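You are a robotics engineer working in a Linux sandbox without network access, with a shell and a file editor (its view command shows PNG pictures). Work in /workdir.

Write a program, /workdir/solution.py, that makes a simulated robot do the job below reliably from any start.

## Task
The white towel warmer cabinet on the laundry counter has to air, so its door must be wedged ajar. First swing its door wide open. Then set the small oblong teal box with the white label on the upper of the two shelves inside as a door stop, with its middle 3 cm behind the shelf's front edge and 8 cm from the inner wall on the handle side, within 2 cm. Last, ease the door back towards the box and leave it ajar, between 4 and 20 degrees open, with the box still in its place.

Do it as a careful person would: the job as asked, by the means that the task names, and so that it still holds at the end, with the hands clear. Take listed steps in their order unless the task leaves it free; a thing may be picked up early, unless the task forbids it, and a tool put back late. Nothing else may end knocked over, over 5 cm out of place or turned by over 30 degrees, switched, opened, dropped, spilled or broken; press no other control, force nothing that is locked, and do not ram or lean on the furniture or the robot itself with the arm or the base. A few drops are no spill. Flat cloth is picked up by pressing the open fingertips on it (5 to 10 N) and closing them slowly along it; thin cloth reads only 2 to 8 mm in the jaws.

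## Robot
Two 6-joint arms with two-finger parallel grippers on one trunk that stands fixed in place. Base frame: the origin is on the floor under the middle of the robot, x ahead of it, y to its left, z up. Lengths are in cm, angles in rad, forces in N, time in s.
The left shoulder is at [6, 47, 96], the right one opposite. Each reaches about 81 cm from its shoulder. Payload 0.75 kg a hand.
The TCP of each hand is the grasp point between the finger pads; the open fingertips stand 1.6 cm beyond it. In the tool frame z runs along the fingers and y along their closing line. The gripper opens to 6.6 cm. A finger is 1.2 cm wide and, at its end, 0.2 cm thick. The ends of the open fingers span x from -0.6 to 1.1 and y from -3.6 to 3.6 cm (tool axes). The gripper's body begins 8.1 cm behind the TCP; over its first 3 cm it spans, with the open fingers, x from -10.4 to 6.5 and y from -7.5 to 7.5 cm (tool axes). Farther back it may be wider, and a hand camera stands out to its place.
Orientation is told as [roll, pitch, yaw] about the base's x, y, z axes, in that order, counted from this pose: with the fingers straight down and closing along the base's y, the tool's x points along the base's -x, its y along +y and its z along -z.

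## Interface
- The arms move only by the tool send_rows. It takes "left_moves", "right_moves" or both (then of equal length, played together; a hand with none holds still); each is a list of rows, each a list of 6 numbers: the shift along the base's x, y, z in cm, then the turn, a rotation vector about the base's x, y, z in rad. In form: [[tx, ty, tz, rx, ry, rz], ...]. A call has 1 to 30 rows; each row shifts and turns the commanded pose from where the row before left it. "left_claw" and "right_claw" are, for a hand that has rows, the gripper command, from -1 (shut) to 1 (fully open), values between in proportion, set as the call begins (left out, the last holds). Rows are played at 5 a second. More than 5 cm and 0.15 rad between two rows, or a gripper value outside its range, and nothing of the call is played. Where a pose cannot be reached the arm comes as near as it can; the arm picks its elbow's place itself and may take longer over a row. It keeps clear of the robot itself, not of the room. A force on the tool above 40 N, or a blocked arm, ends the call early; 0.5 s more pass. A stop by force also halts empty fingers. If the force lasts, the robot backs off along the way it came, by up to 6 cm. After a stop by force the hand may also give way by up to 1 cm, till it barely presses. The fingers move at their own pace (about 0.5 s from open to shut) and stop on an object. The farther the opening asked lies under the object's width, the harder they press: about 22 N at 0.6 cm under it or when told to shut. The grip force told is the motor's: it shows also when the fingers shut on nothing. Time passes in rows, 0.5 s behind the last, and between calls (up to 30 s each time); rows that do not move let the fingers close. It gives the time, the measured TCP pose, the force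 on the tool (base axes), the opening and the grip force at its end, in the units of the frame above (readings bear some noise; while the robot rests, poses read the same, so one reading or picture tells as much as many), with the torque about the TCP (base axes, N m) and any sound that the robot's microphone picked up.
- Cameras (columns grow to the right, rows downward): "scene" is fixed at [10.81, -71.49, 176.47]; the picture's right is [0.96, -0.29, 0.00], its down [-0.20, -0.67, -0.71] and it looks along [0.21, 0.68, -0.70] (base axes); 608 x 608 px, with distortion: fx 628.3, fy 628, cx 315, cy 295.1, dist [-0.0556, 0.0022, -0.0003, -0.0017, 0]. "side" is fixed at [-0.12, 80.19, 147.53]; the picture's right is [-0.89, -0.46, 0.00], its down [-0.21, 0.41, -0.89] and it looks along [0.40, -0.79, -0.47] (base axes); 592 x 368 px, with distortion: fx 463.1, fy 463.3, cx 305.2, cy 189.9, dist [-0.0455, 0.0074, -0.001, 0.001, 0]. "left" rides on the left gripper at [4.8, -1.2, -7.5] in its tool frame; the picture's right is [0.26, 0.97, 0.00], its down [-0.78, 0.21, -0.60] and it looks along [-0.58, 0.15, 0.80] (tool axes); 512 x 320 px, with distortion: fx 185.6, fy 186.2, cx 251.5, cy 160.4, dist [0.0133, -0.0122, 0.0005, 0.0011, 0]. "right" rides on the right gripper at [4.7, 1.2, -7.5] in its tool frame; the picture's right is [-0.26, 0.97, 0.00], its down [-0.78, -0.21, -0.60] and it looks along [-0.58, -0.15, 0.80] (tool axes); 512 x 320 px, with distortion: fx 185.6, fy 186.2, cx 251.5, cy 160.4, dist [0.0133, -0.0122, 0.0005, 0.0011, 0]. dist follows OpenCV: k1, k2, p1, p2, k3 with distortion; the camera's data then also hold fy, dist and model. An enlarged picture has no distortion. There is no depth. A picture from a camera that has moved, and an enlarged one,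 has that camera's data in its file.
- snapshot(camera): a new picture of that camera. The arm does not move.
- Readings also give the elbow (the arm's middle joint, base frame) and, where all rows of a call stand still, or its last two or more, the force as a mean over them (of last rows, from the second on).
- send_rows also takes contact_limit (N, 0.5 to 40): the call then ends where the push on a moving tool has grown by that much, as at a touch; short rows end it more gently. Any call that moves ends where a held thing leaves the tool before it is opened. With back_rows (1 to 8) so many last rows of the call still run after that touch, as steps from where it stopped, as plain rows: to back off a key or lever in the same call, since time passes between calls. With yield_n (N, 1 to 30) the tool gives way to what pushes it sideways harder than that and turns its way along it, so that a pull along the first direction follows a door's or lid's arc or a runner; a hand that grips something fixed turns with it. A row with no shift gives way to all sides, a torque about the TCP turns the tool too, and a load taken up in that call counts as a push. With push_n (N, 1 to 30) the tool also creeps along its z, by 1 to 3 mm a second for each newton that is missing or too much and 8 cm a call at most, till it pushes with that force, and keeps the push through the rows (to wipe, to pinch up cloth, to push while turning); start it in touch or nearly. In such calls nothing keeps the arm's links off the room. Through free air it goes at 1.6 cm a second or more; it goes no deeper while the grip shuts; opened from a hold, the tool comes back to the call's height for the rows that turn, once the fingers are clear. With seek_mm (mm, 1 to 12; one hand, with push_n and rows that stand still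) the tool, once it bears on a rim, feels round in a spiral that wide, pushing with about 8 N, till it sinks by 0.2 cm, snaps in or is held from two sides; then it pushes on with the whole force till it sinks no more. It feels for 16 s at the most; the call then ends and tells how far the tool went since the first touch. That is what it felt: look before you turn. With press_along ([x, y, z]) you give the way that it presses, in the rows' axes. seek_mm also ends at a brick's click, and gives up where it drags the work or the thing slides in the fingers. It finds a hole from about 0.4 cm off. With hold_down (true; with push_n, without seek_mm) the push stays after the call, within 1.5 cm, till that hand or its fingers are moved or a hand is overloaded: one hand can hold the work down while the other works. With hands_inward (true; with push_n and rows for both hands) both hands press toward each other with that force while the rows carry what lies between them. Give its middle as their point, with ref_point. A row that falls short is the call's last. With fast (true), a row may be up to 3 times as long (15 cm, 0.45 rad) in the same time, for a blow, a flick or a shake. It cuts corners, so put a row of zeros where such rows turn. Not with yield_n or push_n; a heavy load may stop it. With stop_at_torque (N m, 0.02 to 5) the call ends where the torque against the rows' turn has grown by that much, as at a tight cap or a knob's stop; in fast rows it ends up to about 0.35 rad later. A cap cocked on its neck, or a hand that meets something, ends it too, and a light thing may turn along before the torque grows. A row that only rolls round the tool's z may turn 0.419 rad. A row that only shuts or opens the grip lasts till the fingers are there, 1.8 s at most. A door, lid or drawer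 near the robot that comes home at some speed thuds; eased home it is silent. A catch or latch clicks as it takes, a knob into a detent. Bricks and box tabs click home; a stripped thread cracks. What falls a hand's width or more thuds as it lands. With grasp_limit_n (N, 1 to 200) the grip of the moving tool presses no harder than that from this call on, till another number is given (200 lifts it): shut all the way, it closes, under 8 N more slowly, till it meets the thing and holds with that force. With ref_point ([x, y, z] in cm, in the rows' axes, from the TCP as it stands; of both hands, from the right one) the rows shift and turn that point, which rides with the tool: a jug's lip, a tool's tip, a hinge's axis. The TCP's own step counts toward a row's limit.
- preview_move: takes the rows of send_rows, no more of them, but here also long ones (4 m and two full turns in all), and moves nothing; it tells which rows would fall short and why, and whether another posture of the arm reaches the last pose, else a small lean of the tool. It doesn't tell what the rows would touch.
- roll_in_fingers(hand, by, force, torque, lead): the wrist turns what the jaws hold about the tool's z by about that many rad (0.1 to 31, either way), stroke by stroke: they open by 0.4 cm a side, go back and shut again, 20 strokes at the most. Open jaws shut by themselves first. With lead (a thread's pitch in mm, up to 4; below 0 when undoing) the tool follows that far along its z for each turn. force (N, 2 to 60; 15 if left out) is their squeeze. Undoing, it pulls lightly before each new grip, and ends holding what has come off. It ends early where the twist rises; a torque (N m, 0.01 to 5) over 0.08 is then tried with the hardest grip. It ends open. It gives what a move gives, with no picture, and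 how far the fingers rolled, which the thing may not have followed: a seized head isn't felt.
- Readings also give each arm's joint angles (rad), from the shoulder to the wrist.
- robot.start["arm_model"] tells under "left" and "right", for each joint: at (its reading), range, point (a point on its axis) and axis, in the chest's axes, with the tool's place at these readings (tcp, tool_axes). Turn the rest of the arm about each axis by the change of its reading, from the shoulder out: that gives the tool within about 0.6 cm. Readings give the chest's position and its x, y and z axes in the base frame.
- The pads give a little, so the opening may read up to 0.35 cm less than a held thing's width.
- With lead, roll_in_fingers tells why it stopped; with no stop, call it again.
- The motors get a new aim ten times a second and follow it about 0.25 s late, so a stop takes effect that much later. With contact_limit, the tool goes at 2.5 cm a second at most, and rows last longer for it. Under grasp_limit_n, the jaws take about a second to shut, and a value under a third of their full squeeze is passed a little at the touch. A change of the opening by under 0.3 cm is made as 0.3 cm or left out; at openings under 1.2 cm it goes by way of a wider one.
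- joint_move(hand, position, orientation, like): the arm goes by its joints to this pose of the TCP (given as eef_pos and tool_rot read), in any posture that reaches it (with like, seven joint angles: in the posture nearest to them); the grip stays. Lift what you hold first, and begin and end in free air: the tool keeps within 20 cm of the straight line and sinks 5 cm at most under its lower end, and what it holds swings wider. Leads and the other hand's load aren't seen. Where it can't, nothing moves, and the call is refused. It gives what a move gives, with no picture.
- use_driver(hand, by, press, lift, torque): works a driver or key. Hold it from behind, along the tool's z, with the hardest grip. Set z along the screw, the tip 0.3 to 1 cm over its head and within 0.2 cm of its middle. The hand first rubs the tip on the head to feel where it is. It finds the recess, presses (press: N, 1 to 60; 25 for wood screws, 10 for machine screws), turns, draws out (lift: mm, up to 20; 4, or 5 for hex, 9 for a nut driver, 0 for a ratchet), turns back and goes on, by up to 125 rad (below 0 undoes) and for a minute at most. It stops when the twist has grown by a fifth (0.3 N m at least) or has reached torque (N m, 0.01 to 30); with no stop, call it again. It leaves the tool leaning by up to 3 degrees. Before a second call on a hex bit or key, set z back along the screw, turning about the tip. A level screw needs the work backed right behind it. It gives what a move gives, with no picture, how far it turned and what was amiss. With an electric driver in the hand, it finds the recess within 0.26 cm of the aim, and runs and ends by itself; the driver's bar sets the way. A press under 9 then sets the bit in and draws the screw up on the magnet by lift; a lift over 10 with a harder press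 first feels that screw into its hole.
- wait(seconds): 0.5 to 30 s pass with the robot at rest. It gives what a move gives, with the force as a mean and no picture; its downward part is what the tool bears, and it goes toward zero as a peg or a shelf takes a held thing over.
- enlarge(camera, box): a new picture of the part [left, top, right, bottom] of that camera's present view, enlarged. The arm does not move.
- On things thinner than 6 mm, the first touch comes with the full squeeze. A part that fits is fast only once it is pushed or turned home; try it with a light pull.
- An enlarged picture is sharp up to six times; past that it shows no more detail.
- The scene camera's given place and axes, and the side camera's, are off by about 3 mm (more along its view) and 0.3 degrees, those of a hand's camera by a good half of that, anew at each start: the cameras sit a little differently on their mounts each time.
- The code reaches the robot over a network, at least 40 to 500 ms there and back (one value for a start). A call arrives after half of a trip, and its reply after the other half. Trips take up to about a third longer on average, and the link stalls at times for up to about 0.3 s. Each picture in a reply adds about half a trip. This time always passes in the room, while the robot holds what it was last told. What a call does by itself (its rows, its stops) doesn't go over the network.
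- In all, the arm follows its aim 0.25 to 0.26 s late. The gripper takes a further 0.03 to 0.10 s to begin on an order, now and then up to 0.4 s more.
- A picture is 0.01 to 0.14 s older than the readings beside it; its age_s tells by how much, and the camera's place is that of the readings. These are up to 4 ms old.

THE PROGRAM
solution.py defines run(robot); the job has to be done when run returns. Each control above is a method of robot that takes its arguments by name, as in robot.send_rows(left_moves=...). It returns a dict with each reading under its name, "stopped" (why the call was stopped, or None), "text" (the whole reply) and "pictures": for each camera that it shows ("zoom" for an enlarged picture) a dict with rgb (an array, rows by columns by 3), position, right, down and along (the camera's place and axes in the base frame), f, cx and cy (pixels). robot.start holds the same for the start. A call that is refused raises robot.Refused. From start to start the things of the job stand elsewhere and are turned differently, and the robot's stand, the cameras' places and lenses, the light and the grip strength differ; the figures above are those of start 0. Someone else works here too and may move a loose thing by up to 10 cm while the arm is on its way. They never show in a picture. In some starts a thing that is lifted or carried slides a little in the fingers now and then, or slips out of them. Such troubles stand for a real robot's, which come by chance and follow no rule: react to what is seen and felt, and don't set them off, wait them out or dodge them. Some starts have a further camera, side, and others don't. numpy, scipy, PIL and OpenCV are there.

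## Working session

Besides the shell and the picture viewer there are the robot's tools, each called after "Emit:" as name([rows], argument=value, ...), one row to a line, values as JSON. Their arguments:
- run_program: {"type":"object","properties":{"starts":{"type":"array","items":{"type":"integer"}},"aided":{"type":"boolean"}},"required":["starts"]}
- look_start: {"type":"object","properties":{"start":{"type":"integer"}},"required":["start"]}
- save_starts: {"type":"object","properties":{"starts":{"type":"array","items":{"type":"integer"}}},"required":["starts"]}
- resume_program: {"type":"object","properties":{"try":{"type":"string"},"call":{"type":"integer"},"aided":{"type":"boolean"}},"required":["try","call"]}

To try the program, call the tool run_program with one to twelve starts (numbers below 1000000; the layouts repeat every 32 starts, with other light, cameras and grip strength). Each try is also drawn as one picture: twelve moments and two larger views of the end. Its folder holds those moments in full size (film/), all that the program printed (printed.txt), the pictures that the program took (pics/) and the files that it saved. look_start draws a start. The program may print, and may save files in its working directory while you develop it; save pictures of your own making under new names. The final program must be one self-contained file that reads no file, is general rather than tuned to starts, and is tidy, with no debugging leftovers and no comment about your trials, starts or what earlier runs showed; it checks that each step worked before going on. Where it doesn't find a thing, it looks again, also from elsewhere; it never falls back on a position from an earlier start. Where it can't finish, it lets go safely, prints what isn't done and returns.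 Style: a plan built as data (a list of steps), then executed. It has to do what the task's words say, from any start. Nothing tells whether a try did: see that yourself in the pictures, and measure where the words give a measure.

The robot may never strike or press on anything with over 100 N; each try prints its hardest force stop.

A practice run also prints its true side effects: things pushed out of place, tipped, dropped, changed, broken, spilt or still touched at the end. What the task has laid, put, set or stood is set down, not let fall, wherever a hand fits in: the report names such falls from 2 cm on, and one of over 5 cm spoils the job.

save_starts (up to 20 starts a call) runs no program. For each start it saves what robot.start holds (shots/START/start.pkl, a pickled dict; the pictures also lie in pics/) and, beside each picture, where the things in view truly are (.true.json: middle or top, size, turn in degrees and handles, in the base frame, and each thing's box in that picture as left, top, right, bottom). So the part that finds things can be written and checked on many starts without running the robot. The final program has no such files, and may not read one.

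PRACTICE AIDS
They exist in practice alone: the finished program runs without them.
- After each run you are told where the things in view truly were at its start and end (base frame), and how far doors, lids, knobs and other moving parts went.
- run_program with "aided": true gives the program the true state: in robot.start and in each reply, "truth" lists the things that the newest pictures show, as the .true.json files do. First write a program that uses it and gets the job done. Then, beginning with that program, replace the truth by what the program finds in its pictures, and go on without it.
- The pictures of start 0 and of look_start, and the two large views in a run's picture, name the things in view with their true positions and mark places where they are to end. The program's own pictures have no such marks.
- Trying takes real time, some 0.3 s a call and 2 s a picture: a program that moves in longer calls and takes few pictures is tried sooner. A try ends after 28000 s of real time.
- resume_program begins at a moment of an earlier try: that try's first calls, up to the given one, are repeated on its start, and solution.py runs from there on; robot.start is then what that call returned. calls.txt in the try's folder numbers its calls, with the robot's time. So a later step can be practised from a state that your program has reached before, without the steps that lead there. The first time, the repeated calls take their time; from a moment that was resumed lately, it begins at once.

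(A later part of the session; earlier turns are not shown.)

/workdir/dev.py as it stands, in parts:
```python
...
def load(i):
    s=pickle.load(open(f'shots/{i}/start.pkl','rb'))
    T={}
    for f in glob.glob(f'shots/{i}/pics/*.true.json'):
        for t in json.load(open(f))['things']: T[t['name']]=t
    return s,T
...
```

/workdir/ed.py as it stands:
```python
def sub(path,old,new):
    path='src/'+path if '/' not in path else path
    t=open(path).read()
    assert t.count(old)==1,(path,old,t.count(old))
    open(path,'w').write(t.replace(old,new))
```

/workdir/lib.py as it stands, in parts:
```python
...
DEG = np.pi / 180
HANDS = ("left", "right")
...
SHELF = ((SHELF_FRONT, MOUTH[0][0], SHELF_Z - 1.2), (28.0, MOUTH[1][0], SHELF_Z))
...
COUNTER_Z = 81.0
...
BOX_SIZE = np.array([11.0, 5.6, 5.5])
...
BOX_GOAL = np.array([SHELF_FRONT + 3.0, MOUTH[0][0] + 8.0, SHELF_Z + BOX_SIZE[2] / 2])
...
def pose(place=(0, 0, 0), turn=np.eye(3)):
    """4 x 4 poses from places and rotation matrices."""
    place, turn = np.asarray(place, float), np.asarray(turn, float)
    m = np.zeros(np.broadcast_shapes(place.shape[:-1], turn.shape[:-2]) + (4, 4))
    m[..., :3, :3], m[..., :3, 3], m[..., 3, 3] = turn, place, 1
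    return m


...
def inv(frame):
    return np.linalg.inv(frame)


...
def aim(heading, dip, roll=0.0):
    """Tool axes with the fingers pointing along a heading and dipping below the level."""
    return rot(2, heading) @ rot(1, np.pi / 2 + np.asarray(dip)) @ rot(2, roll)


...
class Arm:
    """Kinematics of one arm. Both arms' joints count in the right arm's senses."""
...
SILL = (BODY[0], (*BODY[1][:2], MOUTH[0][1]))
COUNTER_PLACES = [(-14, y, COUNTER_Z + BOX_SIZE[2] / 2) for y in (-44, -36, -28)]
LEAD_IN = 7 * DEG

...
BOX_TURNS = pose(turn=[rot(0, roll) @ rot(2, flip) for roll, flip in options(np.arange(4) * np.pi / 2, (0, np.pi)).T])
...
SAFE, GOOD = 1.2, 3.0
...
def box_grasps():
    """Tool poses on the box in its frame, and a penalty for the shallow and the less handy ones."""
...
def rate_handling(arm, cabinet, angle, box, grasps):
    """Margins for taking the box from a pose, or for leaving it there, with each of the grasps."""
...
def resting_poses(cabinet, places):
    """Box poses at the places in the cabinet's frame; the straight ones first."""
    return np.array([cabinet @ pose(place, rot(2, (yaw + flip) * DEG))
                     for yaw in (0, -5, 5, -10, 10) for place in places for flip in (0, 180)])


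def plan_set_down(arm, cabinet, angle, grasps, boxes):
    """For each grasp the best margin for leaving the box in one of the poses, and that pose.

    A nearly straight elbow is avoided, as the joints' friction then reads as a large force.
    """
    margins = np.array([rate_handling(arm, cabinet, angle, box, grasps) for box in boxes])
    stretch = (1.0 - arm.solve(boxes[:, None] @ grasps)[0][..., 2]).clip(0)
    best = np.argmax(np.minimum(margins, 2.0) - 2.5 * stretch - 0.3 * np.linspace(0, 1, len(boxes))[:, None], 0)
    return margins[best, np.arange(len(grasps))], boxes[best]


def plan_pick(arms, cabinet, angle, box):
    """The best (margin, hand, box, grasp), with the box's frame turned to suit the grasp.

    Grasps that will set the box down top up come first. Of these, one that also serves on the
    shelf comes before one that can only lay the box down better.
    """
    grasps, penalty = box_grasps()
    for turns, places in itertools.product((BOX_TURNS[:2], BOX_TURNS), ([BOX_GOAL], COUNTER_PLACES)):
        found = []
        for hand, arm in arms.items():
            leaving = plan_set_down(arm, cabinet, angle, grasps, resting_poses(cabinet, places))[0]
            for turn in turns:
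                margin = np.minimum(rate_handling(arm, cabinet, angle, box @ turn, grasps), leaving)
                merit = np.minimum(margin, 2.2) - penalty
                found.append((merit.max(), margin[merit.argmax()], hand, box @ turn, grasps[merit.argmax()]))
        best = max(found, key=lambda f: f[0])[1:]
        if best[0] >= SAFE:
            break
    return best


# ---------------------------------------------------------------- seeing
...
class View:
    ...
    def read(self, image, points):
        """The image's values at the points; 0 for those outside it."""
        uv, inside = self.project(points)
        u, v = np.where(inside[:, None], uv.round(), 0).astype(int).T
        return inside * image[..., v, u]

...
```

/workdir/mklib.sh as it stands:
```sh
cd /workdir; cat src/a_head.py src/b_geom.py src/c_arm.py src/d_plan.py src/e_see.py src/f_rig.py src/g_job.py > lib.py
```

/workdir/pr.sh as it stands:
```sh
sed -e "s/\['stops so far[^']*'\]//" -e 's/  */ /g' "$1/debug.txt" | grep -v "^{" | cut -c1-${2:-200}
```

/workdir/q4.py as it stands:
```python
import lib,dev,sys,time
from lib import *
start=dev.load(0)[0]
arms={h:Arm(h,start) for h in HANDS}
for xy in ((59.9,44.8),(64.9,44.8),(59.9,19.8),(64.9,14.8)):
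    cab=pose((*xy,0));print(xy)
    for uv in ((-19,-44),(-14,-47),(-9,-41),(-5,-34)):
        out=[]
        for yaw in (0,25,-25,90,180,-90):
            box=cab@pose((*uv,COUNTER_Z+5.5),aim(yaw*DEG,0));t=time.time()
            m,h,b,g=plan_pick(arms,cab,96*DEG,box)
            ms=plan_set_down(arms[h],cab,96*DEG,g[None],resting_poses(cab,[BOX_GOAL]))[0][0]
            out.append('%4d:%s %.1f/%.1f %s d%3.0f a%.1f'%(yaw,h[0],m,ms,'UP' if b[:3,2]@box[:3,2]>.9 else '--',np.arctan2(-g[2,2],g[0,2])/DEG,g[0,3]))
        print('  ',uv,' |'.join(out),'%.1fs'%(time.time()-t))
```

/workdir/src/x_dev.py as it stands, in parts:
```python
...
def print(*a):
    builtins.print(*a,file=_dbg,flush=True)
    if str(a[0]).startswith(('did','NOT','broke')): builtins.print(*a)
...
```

View /workdir/v/m.png

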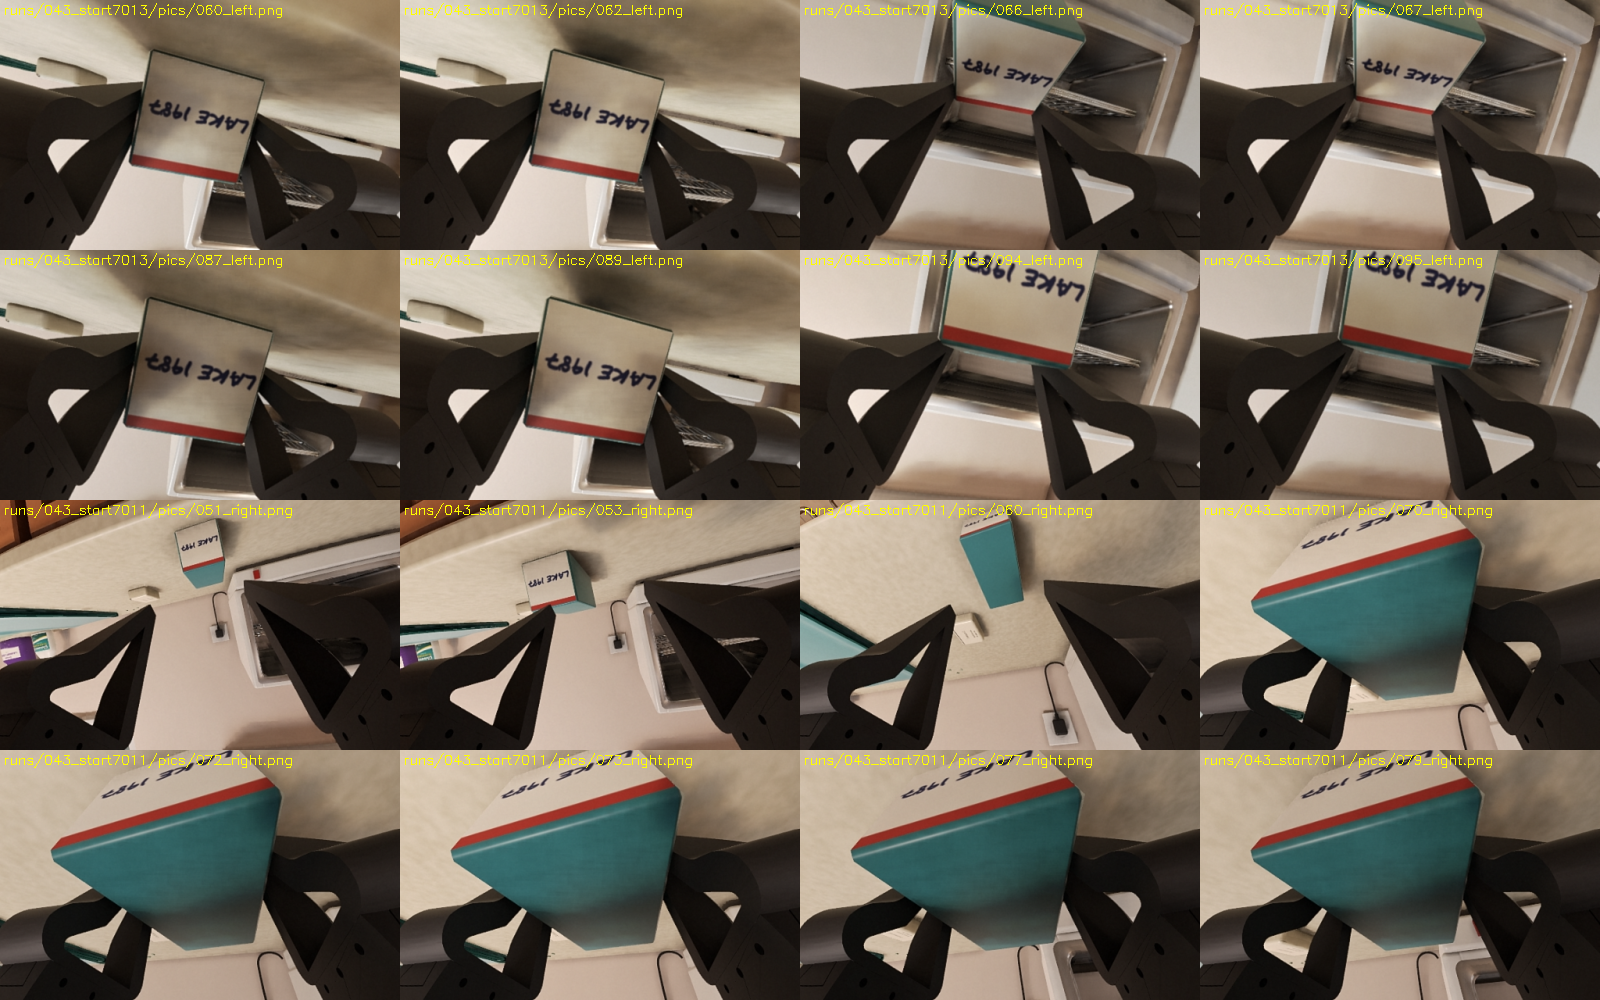

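```bash
cd /workdir; cp solution.py solution_v3_12of12.py; python q4.py; sh pr.sh runs/042_start6047 170 | sed -n 55,125p
```

```text
(59.9, 44.8)
   (-19, -44)    0:l 2.5/2.5 -- d 30 a-3.0 |  25:l 2.5/2.5 -- d 30 a-3.0 | -25:l 2.5/2.5 -- d 30 a-3.0 |  90:l 2.5/2.5 UP d 30 a-3.0 | 180:l 2.5/2.5 UP d 30 a-3.0 | -90:r 2.9/-2.2 UP d 45 a0.0 0.7s
   (-14, -47)    0:l 2.5/2.5 -- d 30 a-3.0 |  25:l 2.3/2.3 -- d 35 a-3.6 | -25:l 2.5/2.5 -- d 30 a-3.0 |  90:l 2.5/2.5 UP d 30 a-3.0 | 180:l 2.5/2.5 UP d 30 a-3.0 | -90:r 2.9/-2.2 UP d 45 a0.0 0.7s
   (-9, -41)    0:l 2.5/2.5 -- d 30 a-3.0 |  25:l 2.5/2.5 -- d 30 a-3.0 | -25:l 2.5/2.5 -- d 30 a-3.0 |  90:l 2.5/2.5 UP d 30 a-3.0 | 180:l 2.5/2.5 UP d 30 a-3.0 | -90:r 2.5/-2.2 UP d 45 a0.0 0.7s
   (-5, -34)    0:l 2.5/2.5 -- d 30 a-3.0 |  25:l 2.5/2.5 -- d 30 a-3.0 | -25:l 1.9/2.3 -- d 35 a-3.6 |  90:l 2.5/2.5 -- d 30 a-3.0 | 180:l 2.5/2.5 UP d 30 a-3.0 | -90:l 2.5/2.5 -- d 30 a-3.0 0.9s
(64.9, 44.8)
   (-19, -44)    0:l 2.6/2.6 -- d 30 a-3.6 |  25:l 2.5/2.6 -- d 30 a-3.6 | -25:l 2.6/2.6 -- d 30 a-3.6 |  90:l 2.6/2.6 UP d 30 a-3.6 | 180:l 2.6/2.6 UP d 30 a-3.6 | -90:r 2.9/-2.2 UP d 45 a0.0 0.6s
   (-14, -47)    0:l 1.7/2.2 -- d 35 a-3.6 |  25:l 2.2/2.6 -- d 30 a-3.6 | -25:l 2.4/2.6 -- d 30 a-3.6 |  90:l 1.7/2.2 UP d 35 a-3.6 | 180:l 2.5/-2.2 UP d 45 a0.0 | -90:r 2.9/-2.2 UP d 45 a0.0 0.6s
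   (-9, -41)    0:l 2.0/2.0 -- d 35 a-3.6 |  25:l 2.6/2.6 -- d 30 a-3.6 | -25:l 2.0/2.2 -- d 30 a-3.0 |  90:l 2.7/-2.2 UP d 45 a0.0 | 180:l 2.0/2.0 UP d 35 a-3.6 | -90:r 1.2/-2.2 UP d 75 a-3.6 0.6s
   (-5, -34)    0:l 2.6/2.6 -- d 30 a-3.6 |  25:l 2.6/2.6 -- d 30 a-3.6 | -25:l 2.7/-2.2 -- d 45 a0.0 |  90:l 2.6/2.6 -- d 30 a-3.6 | 180:l 2.6/2.6 UP d 30 a-3.6 | -90:l 2.6/2.6 -- d 30 a-3.6 0.7s
(59.9, 19.8)
   (-19, -44)    0:r 2.6/2.6 UP d 25 a-3.0 |  25:r 2.2/2.2 UP d 25 a-2.2 | -25:r 2.5/2.5 UP d 30 a-3.0 |  90:r 2.5/2.5 UP d 30 a-3.0 | 180:r 2.5/2.5 UP d 30 a-3.0 | -90:r 2.5/2.5 UP d 30 a-3.0 0.1s
   (-14, -47)    0:r 1.7/2.2 UP d 25 a-2.2 |  25:r 2.5/2.5 -- d 30 a-3.0 | -25:r 2.4/2.5 UP d 30 a-3.0 |  90:r 2.5/2.5 UP d 30 a-3.0 | 180:r 2.5/2.5 UP d 30 a-3.0 | -90:r 2.5/2.5 UP d 30 a-3.0 0.1s
   (-9, -41)    0:r 2.5/2.5 -- d 30 a-3.0 |  25:r 2.5/2.5 -- d 30 a-3.0 | -25:r 2.5/2.5 -- d 30 a-3.0 |  90:r 2.5/2.5 -- d 30 a-3.0 | 180:r 2.5/2.5 UP d 30 a-3.0 | -90:r 2.5/2.5 UP d 30 a-3.0 0.1s
   (-5, -34)    0:r 2.5/2.5 -- d 30 a-3.0 |  25:r 1.9/1.9 -- d 40 a-3.6 | -25:r 2.5/2.5 -- d 30 a-3.0 |  90:r 2.5/2.5 -- d 30 a-3.0 | 180:r 2.5/2.5 UP d 30 a-3.0 | -90:r 2.5/2.5 -- d 30 a-3.0 0.9s
(64.9, 14.8)
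   (-19, -44)    0:r 2.0/2.2 UP d 25 a-2.2 |  25:r 1.3/2.2 UP d 25 a-2.2 | -25:r 2.5/2.5 UP d 30 a-3.0 |  90:r 2.5/2.5 UP d 30 a-3.0 | 180:r 2.5/2.5 UP d 30 a-3.0 | -90:r 2.5/2.5 UP d 30 a-3.0 0.1s
   (-14, -47)    0:r 2.5/2.5 -- d 30 a-3.0 |  25:r 2.5/2.5 -- d 30 a-3.0 | -25:r 1.5/2.2 UP d 25 a-2.2 |  90:r 2.5/2.5 UP d 30 a-3.0 | 180:r 2.5/2.5 UP d 30 a-3.0 | -90:r 2.5/2.5 UP d 30 a-3.0 0.1s
   (-9, -41)    0:r 2.5/2.5 -- d 30 a-3.0 |  25:r 2.5/2.5 -- d 30 a-3.0 | -25:r 2.5/2.5 -- d 30 a-3.0 |  90:r 2.5/2.5 -- d 30 a-3.0 | 180:r 2.5/2.5 UP d 30 a-3.0 | -90:r 2.5/2.5 UP d 30 a-3.0 0.1s
   (-5, -34)    0:r 2.5/2.5 -- d 30 a-3.0 |  25:r -1.0/-2.2 -- d 60 a-2.2 | -25:r 2.5/2.5 -- d 30 a-3.0 |  90:r 2.5/2.5 -- d 30 a-3.0 | 180:r 2.5/2.5 UP d 30 a-3.0 | -90:r 2.5/2.5 -- d 30 a-3.0 0.8s
 #52 t108 l 5 [36.5 -3.2 84.8] F [-5 12 4] w 6.6 0.1 [ 1.3 0.8 1.3 -1.2 1. 1.9] 
 #53 t110 l 5 [38.7 -3.3 83.1] F [-7 16 6] w 6.6 0.1 [ 1.3 0.9 1.3 -1.2 1. 1.9] 
 #54 t112 l 6 [38.7 -3.4 83.1] F [-4 15 5] w 5.55 32.9 [ 1.3 0.9 1.3 -1.2 1. 1.9] 
 held #55 [-3.55 0. -0.41] dip 35.0 -> [43.97 -2.82 83.56] yaw -1.0 pitch -0.4 merit 21 ([43.3, -2.9, 83.8], -88.0, 0)
 #56 t114 l 5 [38.6 -3.1 84.5] F [ 1 -1 -8] w 5.67 0.5 [ 1.3 0.8 1.2 -1.1 1. 1.8] 
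 held #57 [-3.59 -0. 0.99] dip 35.7 -> [43.89 -2.45 83.53] yaw -1.0 pitch -0.2 merit 40 ([43.3, -2.7, 83.8], -91.0, 0)
done: pick up the box
 #58 t118 l 15 [43.3 3.2 95. ] F [-2 4 -1] w 0.0 25.7 [ 1.1 0.5 1.4 -1.1 0.9 1.7] ['stopped in row 7 (left hand): the held thing left the tool; the commanded pose is now 
did not work: set the box on the upper shelf
 door #60 96.0 lead 124 expected 96.0 true 96.1
 search box #60 (array([46.25, -0.01, 83.67]), 5, 0) merit 19 ([46.0, 1.1, 83.7], -95.0, 0)
 #61 t122 l 6 [ 35. 2. 103.9] F [-4 8 -5] w 0.0 25.7 [ 1.1 0.5 1. -0.3 1.5 1.1] 
 #62 t124 l 6 [ 35. 2. 103.9] F [ 1 -4 2] w 6.6 0.0 [ 1.1 0.5 1. -0.3 1.5 1.1] 
 look #63 [ 0.03 -0.04 0.25] [-0. 0.9 -0.1] merit 101
 door #65 96.0 lead 127 expected 96.0 true 96.1
 search box #65 (array([46.71, 1.17, 83.6 ]), -5, 0) merit 138 ([46.0, 1.1, 83.7], -95.0, 0)
done: find the box
 plan pick 2.3 left [-3.6 -0. -0.2] dip 35
 #66 t131 l 7 [29.9 2. 92.8] F [ 0 -2 5] w 6.6 0.1 [ 1.4 0.4 1.7 -1.1 1. 1.9] 
 look #67 [0.4 0.04 0.35] [-0.1 0.3 0.4] merit 94
 box #67 [47.03 1.11 83.41] yaw -4.8 pitch -0.2 merit 91 traced 0.98 ([46.0, 1.1, 83.7], -95.0, 0)
 #68 t135 l 7 [34.4 1.6 87.3] F [-4 12 4] w 6.6 0.1 [ 1.3 0.6 1.6 -1.2 0.9 2. ] 
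 look #69 [0.33 0.09 0.54] [0.4 0.3 0.3] merit 74
 box #69 [47.01 1.13 83.63] yaw -5.0 pitch -0.3 merit 67 traced 0.98 ([46.0, 1.1, 83.7], -95.0, 0)
 #70 t137 l 3 [36.9 1.3 86.4] F [-5 12 5] w 6.6 0.0 [ 1.2 0.6 1.6 -1.3 0.9 2. ] 
 look #71 [0.3 0.11 0.37] [-0.1 -0.1 -0. ] merit 70
 box #71 [46.95 1.19 83.77] yaw -5.1 pitch -0.3 merit 62 traced 1.00 ([46.0, 1.1, 83.7], -95.0, 0)
 #72 t140 l 5 [38.9 1.1 84.8] F [-5 12 5] w 6.6 0.0 [ 1.2 0.7 1.6 -1.3 0.9 2. ] 
 #73 t142 l 5 [41.5 0.9 83.2] F [-7 13 6] w 6.6 0.1 [ 1.2 0.8 1.5 -1.3 0.8 2. ] 
 #74 t144 l 6 [41.5 0.8 83.2] F [-6 14 5] w 5.53 33.5 [ 1.2 0.8 1.5 -1.3 0.8 2. ] 
 held #75 [-3.44 0. -0.32] dip 34.9 -> [46.89 1.14 83.94] yaw -5.1 pitch -0.3 merit 21 ([46.1, 0.9, 83.8], -94.0, 0)
 #76 t146 l 5 [41.4 1. 84.6] F [ 0 0 -10] w 5.53 33.2 [ 1.2 0.7 1.5 -1.2 0.8 1.8] 
 held #77 [-3.48 -0. -0.31] dip 35.9 -> [46.83 1.35 85.23] yaw -5.4 pitch 0.3 merit 56 ([46.0, 1.1, 85.0], -94.0, 3)
done: pick up the box
 #78 t149 l 13 [46.2 7.2 97.6] F [ 3 -4 2] w 0.0 23.9 [ 1. 0.4 1.5 -1.1 0.8 1.6] ['stopped in row 8 (left hand): the held thing left the tool; the commanded pose is now t
did not work: set the box on the upper shelf
 door #80 96.0 lead 119 expected 96.0 true 96.1
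 search box #80 (array([46.47, 5.26, 86.39]), -81, -90) merit 62 ([46.6, 5.9, 86.5], -74.0, 90)
 #81 t153 l 6 [ 35. 2.1 104.6] F [-9 20 -8] w 0.0 23.6 [ 1.1 0.5 1. -0.4 1.5 1.1] 
 #82 t156 l 6 [ 34.9 2. 104.7] F [0 1 2] w 6.6 0.2 [ 1.1 0.5 1. -0.4 1.5 1.1] 
 look #83 [-0.01 -0.14 0.08] [0. 0.8 0.3] merit 105
 door #85 96.0 lead 126 expected 96.0 true 96.1
 search box #85 (array([47.32, 6.04, 86.54]), -8, -89) merit 172 ([46.6, 5.9, 86.5], -74.0, 90)
done: find the box
 plan pick 2.5 left [-3. -0. -0.2] dip 30
 #86 t165 l 15 [ 36.8 2.6 102.9] F [-7 13 -5] w 6.6 0.0 [ 1.1 0.5 1. -0.4 1.5 -0.4] 
 #87 t169 l 15 [ 38.9 3.5 101.5] F [ 0 -2 5] w 6.6 0.0 [ 1.1 0.6 1. -0.5 1.5 -1.8] 
 look #88 [ 0.05 -0.17 -0.03] [-0.5 -0.1 -0.3] merit 6
 box #88 [47.8 6.56 86.66] yaw 139.8 pitch 89.3 merit 78 traced 1.00 ([46.6, 5.9, 86.5], -74.0, 90)
 #89 t172 l 6 [42.1 4.5 97.4] F [ 2 -3 5] w 6.6 0.0 [ 1. 0.6 1. -0.5 1.4 -1.8] 
 look #90 [0.18 0.29 0.1 ] [ 0.8 -0.8 0.5] merit 7
 box #90 [47.72 6.51 86.65] yaw 141.3 pitch 89.1 merit 60 traced 1.00 ([46.6, 5.9, 86.5], -74.0, 90)
 #91 t174 l 3 [43.5 5. 94.9] F [ 1 -2 5] w 6.6 0.1 [ 1. 0.6 1.1 -0.5 1.3 -1.8] 
 look #92 [0.14 0.05 0.06] [ 0.5 -0.4 -0.5] merit 6
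 box #92 [47.78 6.47 86.64] yaw 140.9 pitch 89.1 merit 39 traced 1.00 ([46.6, 5.9, 86.5], -74.0, 90)
 #93 t177 l 6 [44.9 5.4 92. ] F [-6 9 1] w 6.6 0.1 [ 1. 0.7 1.1 -0.5 1.2 -1.8] 
 #94 t178 l 5 [46.4 5.8 89.5] F [-10 11 2] w 6.6 0.0 [ 1. 0.7 1.1 -0.5 1.2 -1.8] 
 #95 t180 l 6 [46.6 5.8 89.4] F [-5 6 3] w 5.53 32.7 [ 1. 0.7 1.1 -0.5 1.2 -1.8] 
 held #96 [-2.58 0. -0.5 ] dip 30.2 -> [47.49 6.39 87.04] yaw 151.5 pitch 88.5 merit 21 ([46.6, 6.1, 86.5], -74.0, 90)
 #97 t182 l 5 [46.5 5.9 91.4] F [-4 6 -8] w 5.53 32.9 [ 1. 0.7 1. -0.5 1.3 -1.8] 
 held #98 [-2.63 0. -0.49] dip 30.3 -> [47.37 6.66 88.98] yaw 134.9 pitch 86.7 merit 63 ([46.5, 6.4, 88.5], -74.0, 90)
done: pick up the box
 #99 t187 l 14 [49.8 13.5 98.6] F [ 15 -18 -1] w 5.53 32.3 [ 0.9 0.6 1.2 -0.8 1.3 -0.8] 
 #100 t191 l 14 [ 48.9 12.9 102.7] F [ 12 -17 -1] w 5.53 33.1 [ 1. 0.4 1.4 -1. 1.1 0.4] 
 #101 t194 l 13 [ 50.2 12.6 104.8] F [ 1 -2 -8] w 5.53 32.7 [ 0.9 0.3 1.5 -1. 0.9 1.3] 
 #102 t195 l 3 [ 49.9 12.8 105.8] F [ 11 -16 -1] w 5.53 33.5 [ 0.9 0.3 1.6 -1.1 0.8 1.5] 
 #103 t196 l 1 [ 49.8 13.2 105.3] F [ 11 -14 -2] w 5.53 33.5 [ 0.9 0.3 1.6 -1.1 0.8 1.5] 
 held #104 [-2.53 -0. -0.42] dip 30.6 -> [ 53.94 14.06 105.88] yaw -0.2 pitch -0.8 merit 60 ([53.4, 13.7, 105.6], 91.0, 179)
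 #105 t200 l 14 [ 63.1 13.4 106.8] F [-18 15 -6] w 5.53 32.7 [ 0.7 0.6 1. -0.8 0.8 1.1] 
 held #106 [-2.55 -0. -0.39] dip 29.9 -> [ 67.04 14.31 107.15] yaw -0.1 pitch -0.0 merit 54 ([66.5, 13.9, 106.9], 91.0, 178)
 #107 t202 l 2 [ 63.5 13.4 105.6] F [-7 6 2] w 5.53 32.3 [ 0.7 0.6 1. -0.9 0.8 1.1] 
```

```bash
cd /workdir; cat > e1.py <<'EOF'
from ed import sub
sub('src/d_plan.py','''COUNTER_PLACES = [(-14, y, COUNTER_Z + BOX_SIZE[2] / 2) for y in (-44, -36, -28)]
''','''COUNTER_PLACES = [(-14, y) for y in (-44, -36, -28)]
''')
sub('src/d_plan.py','''def plan_set_down(arm, cabinet, angle, grasps, boxes):''','''def is_upright(turn):
    return turn[2, 2] > 0.5


def counter_poses(cabinet, turn):
    """Where the box may go on the counter, given in its frame after the turn.

    If that frame isn't upright, the box is stood on its end with its top to the front, for a better grasp.
    """
    if is_upright(turn):
        return resting_poses(cabinet, [(*place, COUNTER_Z + BOX_SIZE[2] / 2) for place in COUNTER_PLACES])
    return np.array([cabinet @ pose((*place, COUNTER_Z + BOX_SIZE[0] / 2), aim(yaw * DEG, 0)) @ turn
                     for yaw in (180, 150, -150, 120, -120) for place in COUNTER_PLACES])


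def plan_set_down(arm, cabinet, angle, grasps, boxes):''')
s=open('src/d_plan.py').read()
i=s.index('def plan_pick(')
s=s[:i]+'''def plan_pick(arms, cabinet, angle, box):
    """The best (margin, hand, turn, grasp), with the grasp given in the box's frame after the turn.

    A grasp that serves on the shelf comes first, then one that lays the box down better, then one that stands it so.
    """
    grasps, penalty = box_grasps()
    on_shelf = [(turn, resting_poses(cabinet, [BOX_GOAL])) for turn in BOX_TURNS[:2]]
    on_counter = [(turn, counter_poses(cabinet, turn)) for turn in BOX_TURNS]
    found = []
    for ways in (on_shelf, on_counter[:2], on_counter[2:]):
        for (hand, arm), (turn, goals) in itertools.product(arms.items(), ways):
            margin = np.minimum(rate_handling(arm, cabinet, angle, box @ turn, grasps),
                                plan_set_down(arm, cabinet, angle, grasps, goals)[0])
            merit = np.minimum(margin, 2.2) - penalty
            found.append((merit.max(), margin[merit.argmax()], hand, turn, grasps[merit.argmax()]))
        best = max(found, key=lambda f: f[0])[1:]
        if best[0] >= SAFE:
            break
    return best

'''
open('src/d_plan.py','w').write(s)
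EOF
python e1.py; sh mklib.sh
cat > q5.py <<'EOF'
import lib,dev,sys,time
from lib import *
start=dev.load(0)[0]
arms={h:Arm(h,start) for h in HANDS}
for xy in ((59.9,44.8),(64.9,44.8),(59.9,19.8),(64.9,14.8)):
    cab=pose((*xy,0));print(xy)
    for uv in ((-19,-44),(-14,-47),(-13,-39),(-9,-41),(-5,-34)):
        for yaw in (0,25,-25,90,-90):
            box=cab@pose((*uv,COUNTER_Z+5.5),aim(yaw*DEG,0));t=time.time();out=[]
            for k in range(5):
                m,h,turn,g=plan_pick(arms,cab,96*DEG,box)
                s='%s %.1f t%d d%3.0f a%.1f'%(h[0],m,[np.allclose(turn,x) for x in BOX_TURNS].index(True),np.arctan2(-g[2,2],g[0,2])/DEG,g[0,3])
                if m<SAFE/2: out.append(s+' FAIL');break
                ms=plan_set_down(arms[h],cab,96*DEG,g[None],resting_poses(cab,[BOX_GOAL]))[0][0]
                if is_upright(turn) and ms>SAFE/2: out.append(s+' SHELF');break
                box=plan_set_down(arms[h],cab,96*DEG,g[None],counter_poses(cab,turn))[1][0]@inv(turn)
                r=inv(cab)@box
                out.append(s+' -> %.0f %s'%(r[1,3],'flat' if r[2,2]>.5 else 'end %.0f'%(np.arctan2(r[1,2],r[0,2])/DEG)))
            print('  ',uv,yaw,' | '.join(out),'%.1fs'%(time.time()-t))
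EOF
python q5.py
```

```text
(59.9, 44.8)
   (-19, -44) 0 l 2.6 t4 d 45 a0.0 -> -44 end -120 | r 2.1 t0 d 45 a0.0 -> -44 flat | l 2.3 t0 d 30 a-3.6 SHELF 4.0s
   (-19, -44) 25 l 2.6 t4 d 45 a0.0 -> -44 end -120 | r 2.1 t0 d 45 a0.0 -> -44 flat | l 2.3 t0 d 30 a-3.6 SHELF 4.0s
   (-19, -44) -25 l 2.6 t4 d 45 a0.0 -> -44 end -120 | r 2.1 t0 d 45 a0.0 -> -44 flat | l 2.3 t0 d 30 a-3.6 SHELF 4.0s
   (-19, -44) 90 l 2.5 t0 d 30 a-3.0 SHELF 0.3s
   (-19, -44) -90 r 2.9 t0 d 45 a0.0 -> -44 flat | l 2.3 t0 d 30 a-3.6 SHELF 1.8s
   (-14, -47) 0 l 2.6 t4 d 45 a0.0 -> -44 end -120 | r 2.1 t0 d 45 a0.0 -> -44 flat | l 2.3 t0 d 30 a-3.6 SHELF 4.0s
   (-14, -47) 25 l 2.9 t6 d 45 a0.0 -> -28 end 150 | l 1.7 t0 d 40 a-3.6 SHELF 2.5s
   (-14, -47) -25 l 2.6 t4 d 45 a0.0 -> -44 end -120 | r 2.1 t0 d 45 a0.0 -> -44 flat | l 2.3 t0 d 30 a-3.6 SHELF 4.1s
   (-14, -47) 90 l 2.5 t0 d 30 a-3.0 SHELF 0.2s
   (-14, -47) -90 r 2.9 t0 d 45 a0.0 -> -44 flat | l 2.3 t0 d 30 a-3.6 SHELF 1.8s
   (-13, -39) 0 l 2.6 t4 d 45 a0.0 -> -44 end -120 | r 2.1 t0 d 45 a0.0 -> -44 flat | l 2.3 t0 d 30 a-3.6 SHELF 4.1s
   (-13, -39) 25 l 2.6 t4 d 45 a0.0 -> -44 end -120 | r 2.1 t0 d 45 a0.0 -> -44 flat | l 2.3 t0 d 30 a-3.6 SHELF 4.1s
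   (-13, -39) -25 l 2.6 t4 d 45 a0.0 -> -44 end -120 | r 2.1 t0 d 45 a0.0 -> -44 flat | l 2.3 t0 d 30 a-3.6 SHELF 4.0s
   (-13, -39) 90 l 2.5 t0 d 30 a-3.0 SHELF 0.2s
   (-13, -39) -90 r 2.9 t0 d 45 a0.0 -> -44 flat | l 2.3 t0 d 30 a-3.6 SHELF 1.7s
   (-9, -41) 0 l 2.6 t4 d 45 a0.0 -> -44 end -120 | r 2.1 t0 d 45 a0.0 -> -44 flat | l 2.3 t0 d 30 a-3.6 SHELF 4.0s
   (-9, -41) 25 l 3.7 t6 d 45 a0.0 -> -28 end 150 | l 1.7 t0 d 40 a-3.6 SHELF 2.5s
   (-9, -41) -25 l 2.6 t4 d 45 a0.0 -> -44 end -120 | r 2.1 t0 d 45 a0.0 -> -44 flat | l 2.3 t0 d 30 a-3.6 SHELF 3.8s
   (-9, -41) 90 l 2.5 t0 d 30 a-3.0 SHELF 0.2s
   (-9, -41) -90 r 2.5 t0 d 45 a0.0 -> -44 flat | l 2.3 t0 d 30 a-3.6 SHELF 1.7s
   (-5, -34) 0 l 2.6 t4 d 45 a0.0 -> -44 end -120 | r 2.1 t0 d 45 a0.0 -> -44 flat | l 2.3 t0 d 30 a-3.6 SHELF 3.9s
   (-5, -34) 25 l 2.6 t4 d 45 a0.0 -> -44 end -120 | r 2.1 t0 d 45 a0.0 -> -44 flat | l 2.3 t0 d 30 a-3.6 SHELF 3.9s
   (-5, -34) -25 l 2.5 t4 d 45 a-2.2 -> -44 end -120 | r 2.1 t0 d 45 a0.0 -> -44 flat | l 2.3 t0 d 30 a-3.6 SHELF 3.9s
   (-5, -34) 90 l 4.1 t6 d 45 a0.0 -> -28 end 150 | l 1.7 t0 d 40 a-3.6 SHELF 2.4s
   (-5, -34) -90 l 3.2 t2 d 45 a0.0 -> -44 end 180 | l 2.5 t0 d 30 a-3.0 SHELF 2.5s
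(64.9, 44.8)
   (-19, -44) 0 l 4.9 t6 d 45 a0.0 -> -28 end 120 | l 2.6 t0 d 30 a-3.6 SHELF 2.1s
   (-19, -44) 25 l 2.7 t6 d 45 a0.0 -> -28 end 120 | l 2.6 t0 d 30 a-3.6 SHELF 2.1s
   (-19, -44) -25 l 3.2 t6 d 45 a0.0 -> -28 end 120 | l 2.6 t0 d 30 a-3.6 SHELF 2.0s
   (-19, -44) 90 l 2.6 t0 d 30 a-3.6 SHELF 0.2s
   (-19, -44) -90 r 2.9 t0 d 45 a0.0 -> -44 flat | l 2.2 t0 d 30 a-3.6 SHELF 1.6s
   (-14, -47) 0 l 3.1 t6 d 45 a0.0 -> -28 end 120 | l 2.6 t0 d 30 a-3.6 SHELF 2.5s
   (-14, -47) 25 l 4.1 t6 d 45 a0.0 -> -28 end 120 | l 2.6 t0 d 30 a-3.6 SHELF 2.4s
   (-14, -47) -25 l 2.0 t4 d 45 a0.0 -> -36 end -120 | r 1.3 t0 d 45 a0.0 -> -44 flat | l 2.2 t0 d 30 a-3.6 SHELF 3.7s
   (-14, -47) 90 l 1.7 t0 d 35 a-3.6 SHELF 0.2s
   (-14, -47) -90 r 2.9 t0 d 45 a0.0 -> -44 flat | l 2.2 t0 d 30 a-3.6 SHELF 1.7s
   (-13, -39) 0 l 3.0 t6 d 45 a0.0 -> -28 end 120 | l 2.6 t0 d 30 a-3.6 SHELF 2.6s
   (-13, -39) 25 l 4.0 t6 d 45 a0.0 -> -28 end 120 | l 2.6 t0 d 30 a-3.6 SHELF 2.5s
   (-13, -39) -25 l 2.0 t4 d 45 a0.0 -> -36 end -120 | r 1.3 t0 d 45 a0.0 -> -44 flat | l 2.2 t0 d 30 a-3.6 SHELF 3.9s
   (-13, -39) 90 l 2.6 t0 d 30 a-3.6 SHELF 0.2s
   (-13, -39) -90 r 2.2 t0 d 60 a-2.2 -> -44 flat | l 2.0 t0 d 30 a-3.6 SHELF 1.6s
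   (-9, -41) 0 l 2.7 t6 d 45 a0.0 -> -28 end 120 | l 2.6 t0 d 30 a-3.6 SHELF 2.5s
   (-9, -41) 25 l 4.6 t6 d 45 a0.0 -> -28 end 120 | l 2.6 t0 d 30 a-3.6 SHELF 2.4s
   (-9, -41) -25 l 2.0 t4 d 45 a0.0 -> -36 end -120 | r 1.3 t0 d 45 a0.0 -> -44 flat | l 2.2 t0 d 30 a-3.6 SHELF 4.2s
   (-9, -41) 90 l 2.7 t0 d 45 a0.0 -> -44 flat | l 2.3 t0 d 30 a-3.6 SHELF 1.8s
   (-9, -41) -90 r 1.2 t0 d 75 a-3.6 -> -44 flat | l 2.0 t0 d 30 a-3.6 SHELF 1.8s
   (-5, -34) 0 l 2.0 t4 d 45 a0.0 -> -36 end -120 | r 1.3 t0 d 45 a0.0 -> -44 flat | l 2.2 t0 d 30 a-3.6 SHELF 4.1s
   (-5, -34) 25 l 2.6 t6 d 30 a-2.2 -> -28 end 120 | l 2.6 t0 d 30 a-3.6 SHELF 2.6s
   (-5, -34) -25 l 2.0 t4 d 45 a0.0 -> -36 end -120 | r 1.3 t0 d 45 a0.0 -> -44 flat | l 2.2 t0 d 30 a-3.6 SHELF 4.1s
   (-5, -34) 90 l 4.4 t6 d 45 a0.0 -> -28 end 120 | l 2.6 t0 d 30 a-3.6 SHELF 2.6s
   (-5, -34) -90 l 3.9 t2 d 45 a0.0 -> -44 end 180 | l 2.0 t0 d 30 a-3.0 SHELF 2.2s
(59.9, 19.8)
   (-19, -44) 0 r 2.6 t0 d 25 a-3.0 SHELF 0.2s
   (-19, -44) 25 r 2.2 t0 d 25 a-2.2 SHELF 0.2s
   (-19, -44) -25 r 2.5 t0 d 30 a-3.0 SHELF 0.2s
   (-19, -44) 90 r 2.5 t0 d 30 a-3.0 SHELF 0.3s
   (-19, -44) -90 r 2.5 t0 d 30 a-3.0 SHELF 0.3s
   (-14, -47) 0 r 1.7 t0 d 25 a-2.2 SHELF 0.3s
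   (-14, -47) 25 r 4.9 t2 d 45 a0.0 -> -44 end -150 | r 4.9 t2 d 45 a0.0 -> -44 end -150 | r 4.9 t2 d 45 a0.0 -> -44 end -150 | r 4.9 t2 d 45 a0.0 -> -44 end -150 | r 4.9 t2 d 45 a0.0 -> -44 end -150 14.2s
   (-14, -47) -25 r 2.4 t0 d 30 a-3.0 SHELF 0.2s
   (-14, -47) 90 r 2.5 t0 d 30 a-3.0 SHELF 0.3s
   (-14, -47) -90 r 2.5 t0 d 30 a-3.0 SHELF 0.3s
   (-13, -39) 0 r 4.9 t2 d 45 a0.0 -> -44 end -150 | r 4.9 t2 d 45 a0.0 -> -44 end -150 | r 4.9 t2 d 45 a0.0 -> -44 end -150 | r 4.9 t2 d 45 a0.0 -> -44 end -150 | r 4.9 t2 d 45 a0.0 -> -44 end -150 13.3s
   (-13, -39) 25 r 4.9 t2 d 45 a0.0 -> -44 end -150 | r 4.9 t2 d 45 a0.0 -> -44 end -150 | r 4.9 t2 d 45 a0.0 -> -44 end -150 | r 4.9 t2 d 45 a0.0 -> -44 end -150 | r 4.9 t2 d 45 a0.0 -> -44 end -150 12.1s
   (-13, -39) -25 r 4.3 t2 d 45 a0.0 -> -44 end -150 | r 4.9 t2 d 45 a0.0 -> -44 end -150 | r 4.9 t2 d 45 a0.0 -> -44 end -150 | r 4.9 t2 d 45 a0.0 -> -44 end -150 | r 4.9 t2 d 45 a0.0 -> -44 end -150 13.2s
   (-13, -39) 90 r 1.4 t0 d 25 a-2.2 SHELF 0.2s
   (-13, -39) -90 r 2.5 t0 d 30 a-3.0 SHELF 0.3s
   (-9, -41) 0 r 4.9 t2 d 45 a0.0 -> -44 end -150 | r 4.9 t2 d 45 a0.0 -> -44 end -150 | r 4.9 t2 d 45 a0.0 -> -44 end -150 | r 4.9 t2 d 45 a0.0 -> -44 end -150 | r 4.9 t2 d 45 a0.0 -> -44 end -150 13.0s
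   (-9, -41) 25 r 2.7 t2 d 45 a0.0 -> -44 end -150 | r 4.9 t2 d 45 a0.0 -> -44 end -150 | r 4.9 t2 d 45 a0.0 -> -44 end -150 | r 4.9 t2 d 45 a0.0 -> -44 end -150 | r 4.9 t2 d 45 a0.0 -> -44 end -150 13.0s
   (-9, -41) -25 r 4.9 t2 d 45 a0.0 -> -44 end -150 | r 4.9 t2 d 45 a0.0 -> -44 end -150 | r 4.9 t2 d 45 a0.0 -> -44 end -150 | r 4.9 t2 d 45 a0.0 -> -44 end -150 | r 4.9 t2 d 45 a0.0 -> -44 end -150 12.8s
   (-9, -41) 90 r 4.9 t4 d 45 a0.0 -> -44 end 120 | r 2.5 t0 d 30 a-3.0 SHELF 2.8s
   (-9, -41) -90 r 2.5 t0 d 30 a-3.0 SHELF 0.2s
   (-5, -34) 0 r 4.8 t4 d 45 a0.0 -> -44 end 120 | r 2.5 t0 d 30 a-3.0 SHELF 2.8s
   (-5, -34) 25 r 2.2 t4 d 40 a-2.2 -> -44 end 120 | r 2.5 t0 d 30 a-3.0 SHELF 2.8s
   (-5, -34) -25 r 3.5 t4 d 45 a0.0 -> -44 end 120 | r 2.5 t0 d 30 a-3.0 SHELF 2.7s
   (-5, -34) 90 r 4.8 t6 d 45 a0.0 -> -44 end 180 | r 2.5 t0 d 30 a-3.0 SHELF 2.9s
   (-5, -34) -90 r 4.8 t2 d 45 a0.0 -> -44 end -150 | r 4.9 t2 d 45 a0.0 -> -44 end -150 | r 4.9 t2 d 45 a0.0 -> -44 end -150 | r 4.9 t2 d 45 a0.0 -> -44 end -150 | r 4.9 t2 d 45 a0.0 -> -44 end -150 13.3s
(64.9, 14.8)
   (-19, -44) 0 r 2.0 t0 d 25 a-2.2 SHELF 0.2s
   (-19, -44) 25 r 1.3 t0 d 25 a-2.2 SHELF 0.2s
   (-19, -44) -25 r 2.5 t0 d 30 a-3.0 SHELF 0.2s
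   (-19, -44) 90 r 2.5 t0 d 30 a-3.0 SHELF 0.2s
   (-19, -44) -90 r 2.5 t0 d 30 a-3.0 SHELF 0.2s
   (-14, -47) 0 r 4.9 t2 d 45 a0.0 -> -44 end -150 | r 1.9 t0 d 35 a-3.6 SHELF 2.7s
   (-14, -47) 25 r 4.9 t2 d 45 a0.0 -> -44 end -150 | r 1.9 t0 d 35 a-3.6 SHELF 2.6s
   (-14, -47) -25 r 1.5 t0 d 25 a-2.2 SHELF 0.2s
   (-14, -47) 90 r 2.5 t0 d 30 a-3.0 SHELF 0.2s
   (-14, -47) -90 r 2.5 t0 d 30 a-3.0 SHELF 0.3s
   (-13, -39) 0 r 4.9 t2 d 45 a0.0 -> -44 end -150 | r 1.9 t0 d 35 a-3.6 SHELF 2.6s
   (-13, -39) 25 r 4.9 t2 d 45 a0.0 -> -44 end -150 | r 1.9 t0 d 35 a-3.6 SHELF 2.8s
   (-13, -39) -25 r 4.9 t2 d 45 a0.0 -> -44 end -150 | r 1.9 t0 d 35 a-3.6 SHELF 2.6s
   (-13, -39) 90 r 4.4 t4 d 45 a0.0 -> -44 end 120 | r 2.5 t0 d 30 a-3.0 SHELF 2.7s
   (-13, -39) -90 r 2.5 t0 d 30 a-3.0 SHELF 0.2s
   (-9, -41) 0 r 4.9 t2 d 45 a0.0 -> -44 end -150 | r 1.9 t0 d 35 a-3.6 SHELF 2.2s
   (-9, -41) 25 r 2.7 t2 d 45 a0.0 -> -44 end -150 | r 1.9 t0 d 35 a-3.6 SHELF 2.1s
   (-9, -41) -25 r 4.9 t2 d 45 a0.0 -> -44 end -150 | r 1.9 t0 d 35 a-3.6 SHELF 2.1s
   (-9, -41) 90 r 4.4 t4 d 45 a0.0 -> -44 end 120 | r 2.5 t0 d 30 a-3.0 SHELF 2.1s
   (-9, -41) -90 r 2.5 t0 d 30 a-3.0 SHELF 0.2s
   (-5, -34) 0 r 4.4 t4 d 45 a0.0 -> -44 end 120 | r 2.5 t0 d 30 a-3.0 SHELF 2.9s
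   (-5, -34) 25 r -1.0 t4 d 60 a-2.2 FAIL 2.5s
   (-5, -34) -25 r 3.5 t4 d 45 a0.0 -> -44 end 120 | r 2.5 t0 d 30 a-3.0 SHELF 2.8s
   (-5, -34) 90 r 4.5 t6 d 45 a0.0 -> -44 end 180 | r 2.5 t0 d 30 a-3.0 SHELF 2.8s
   (-5, -34) -90 r 4.5 t2 d 45 a0.0 -> -44 end -150 | r 1.9 t0 d 35 a-3.6 SHELF 2.9s
```

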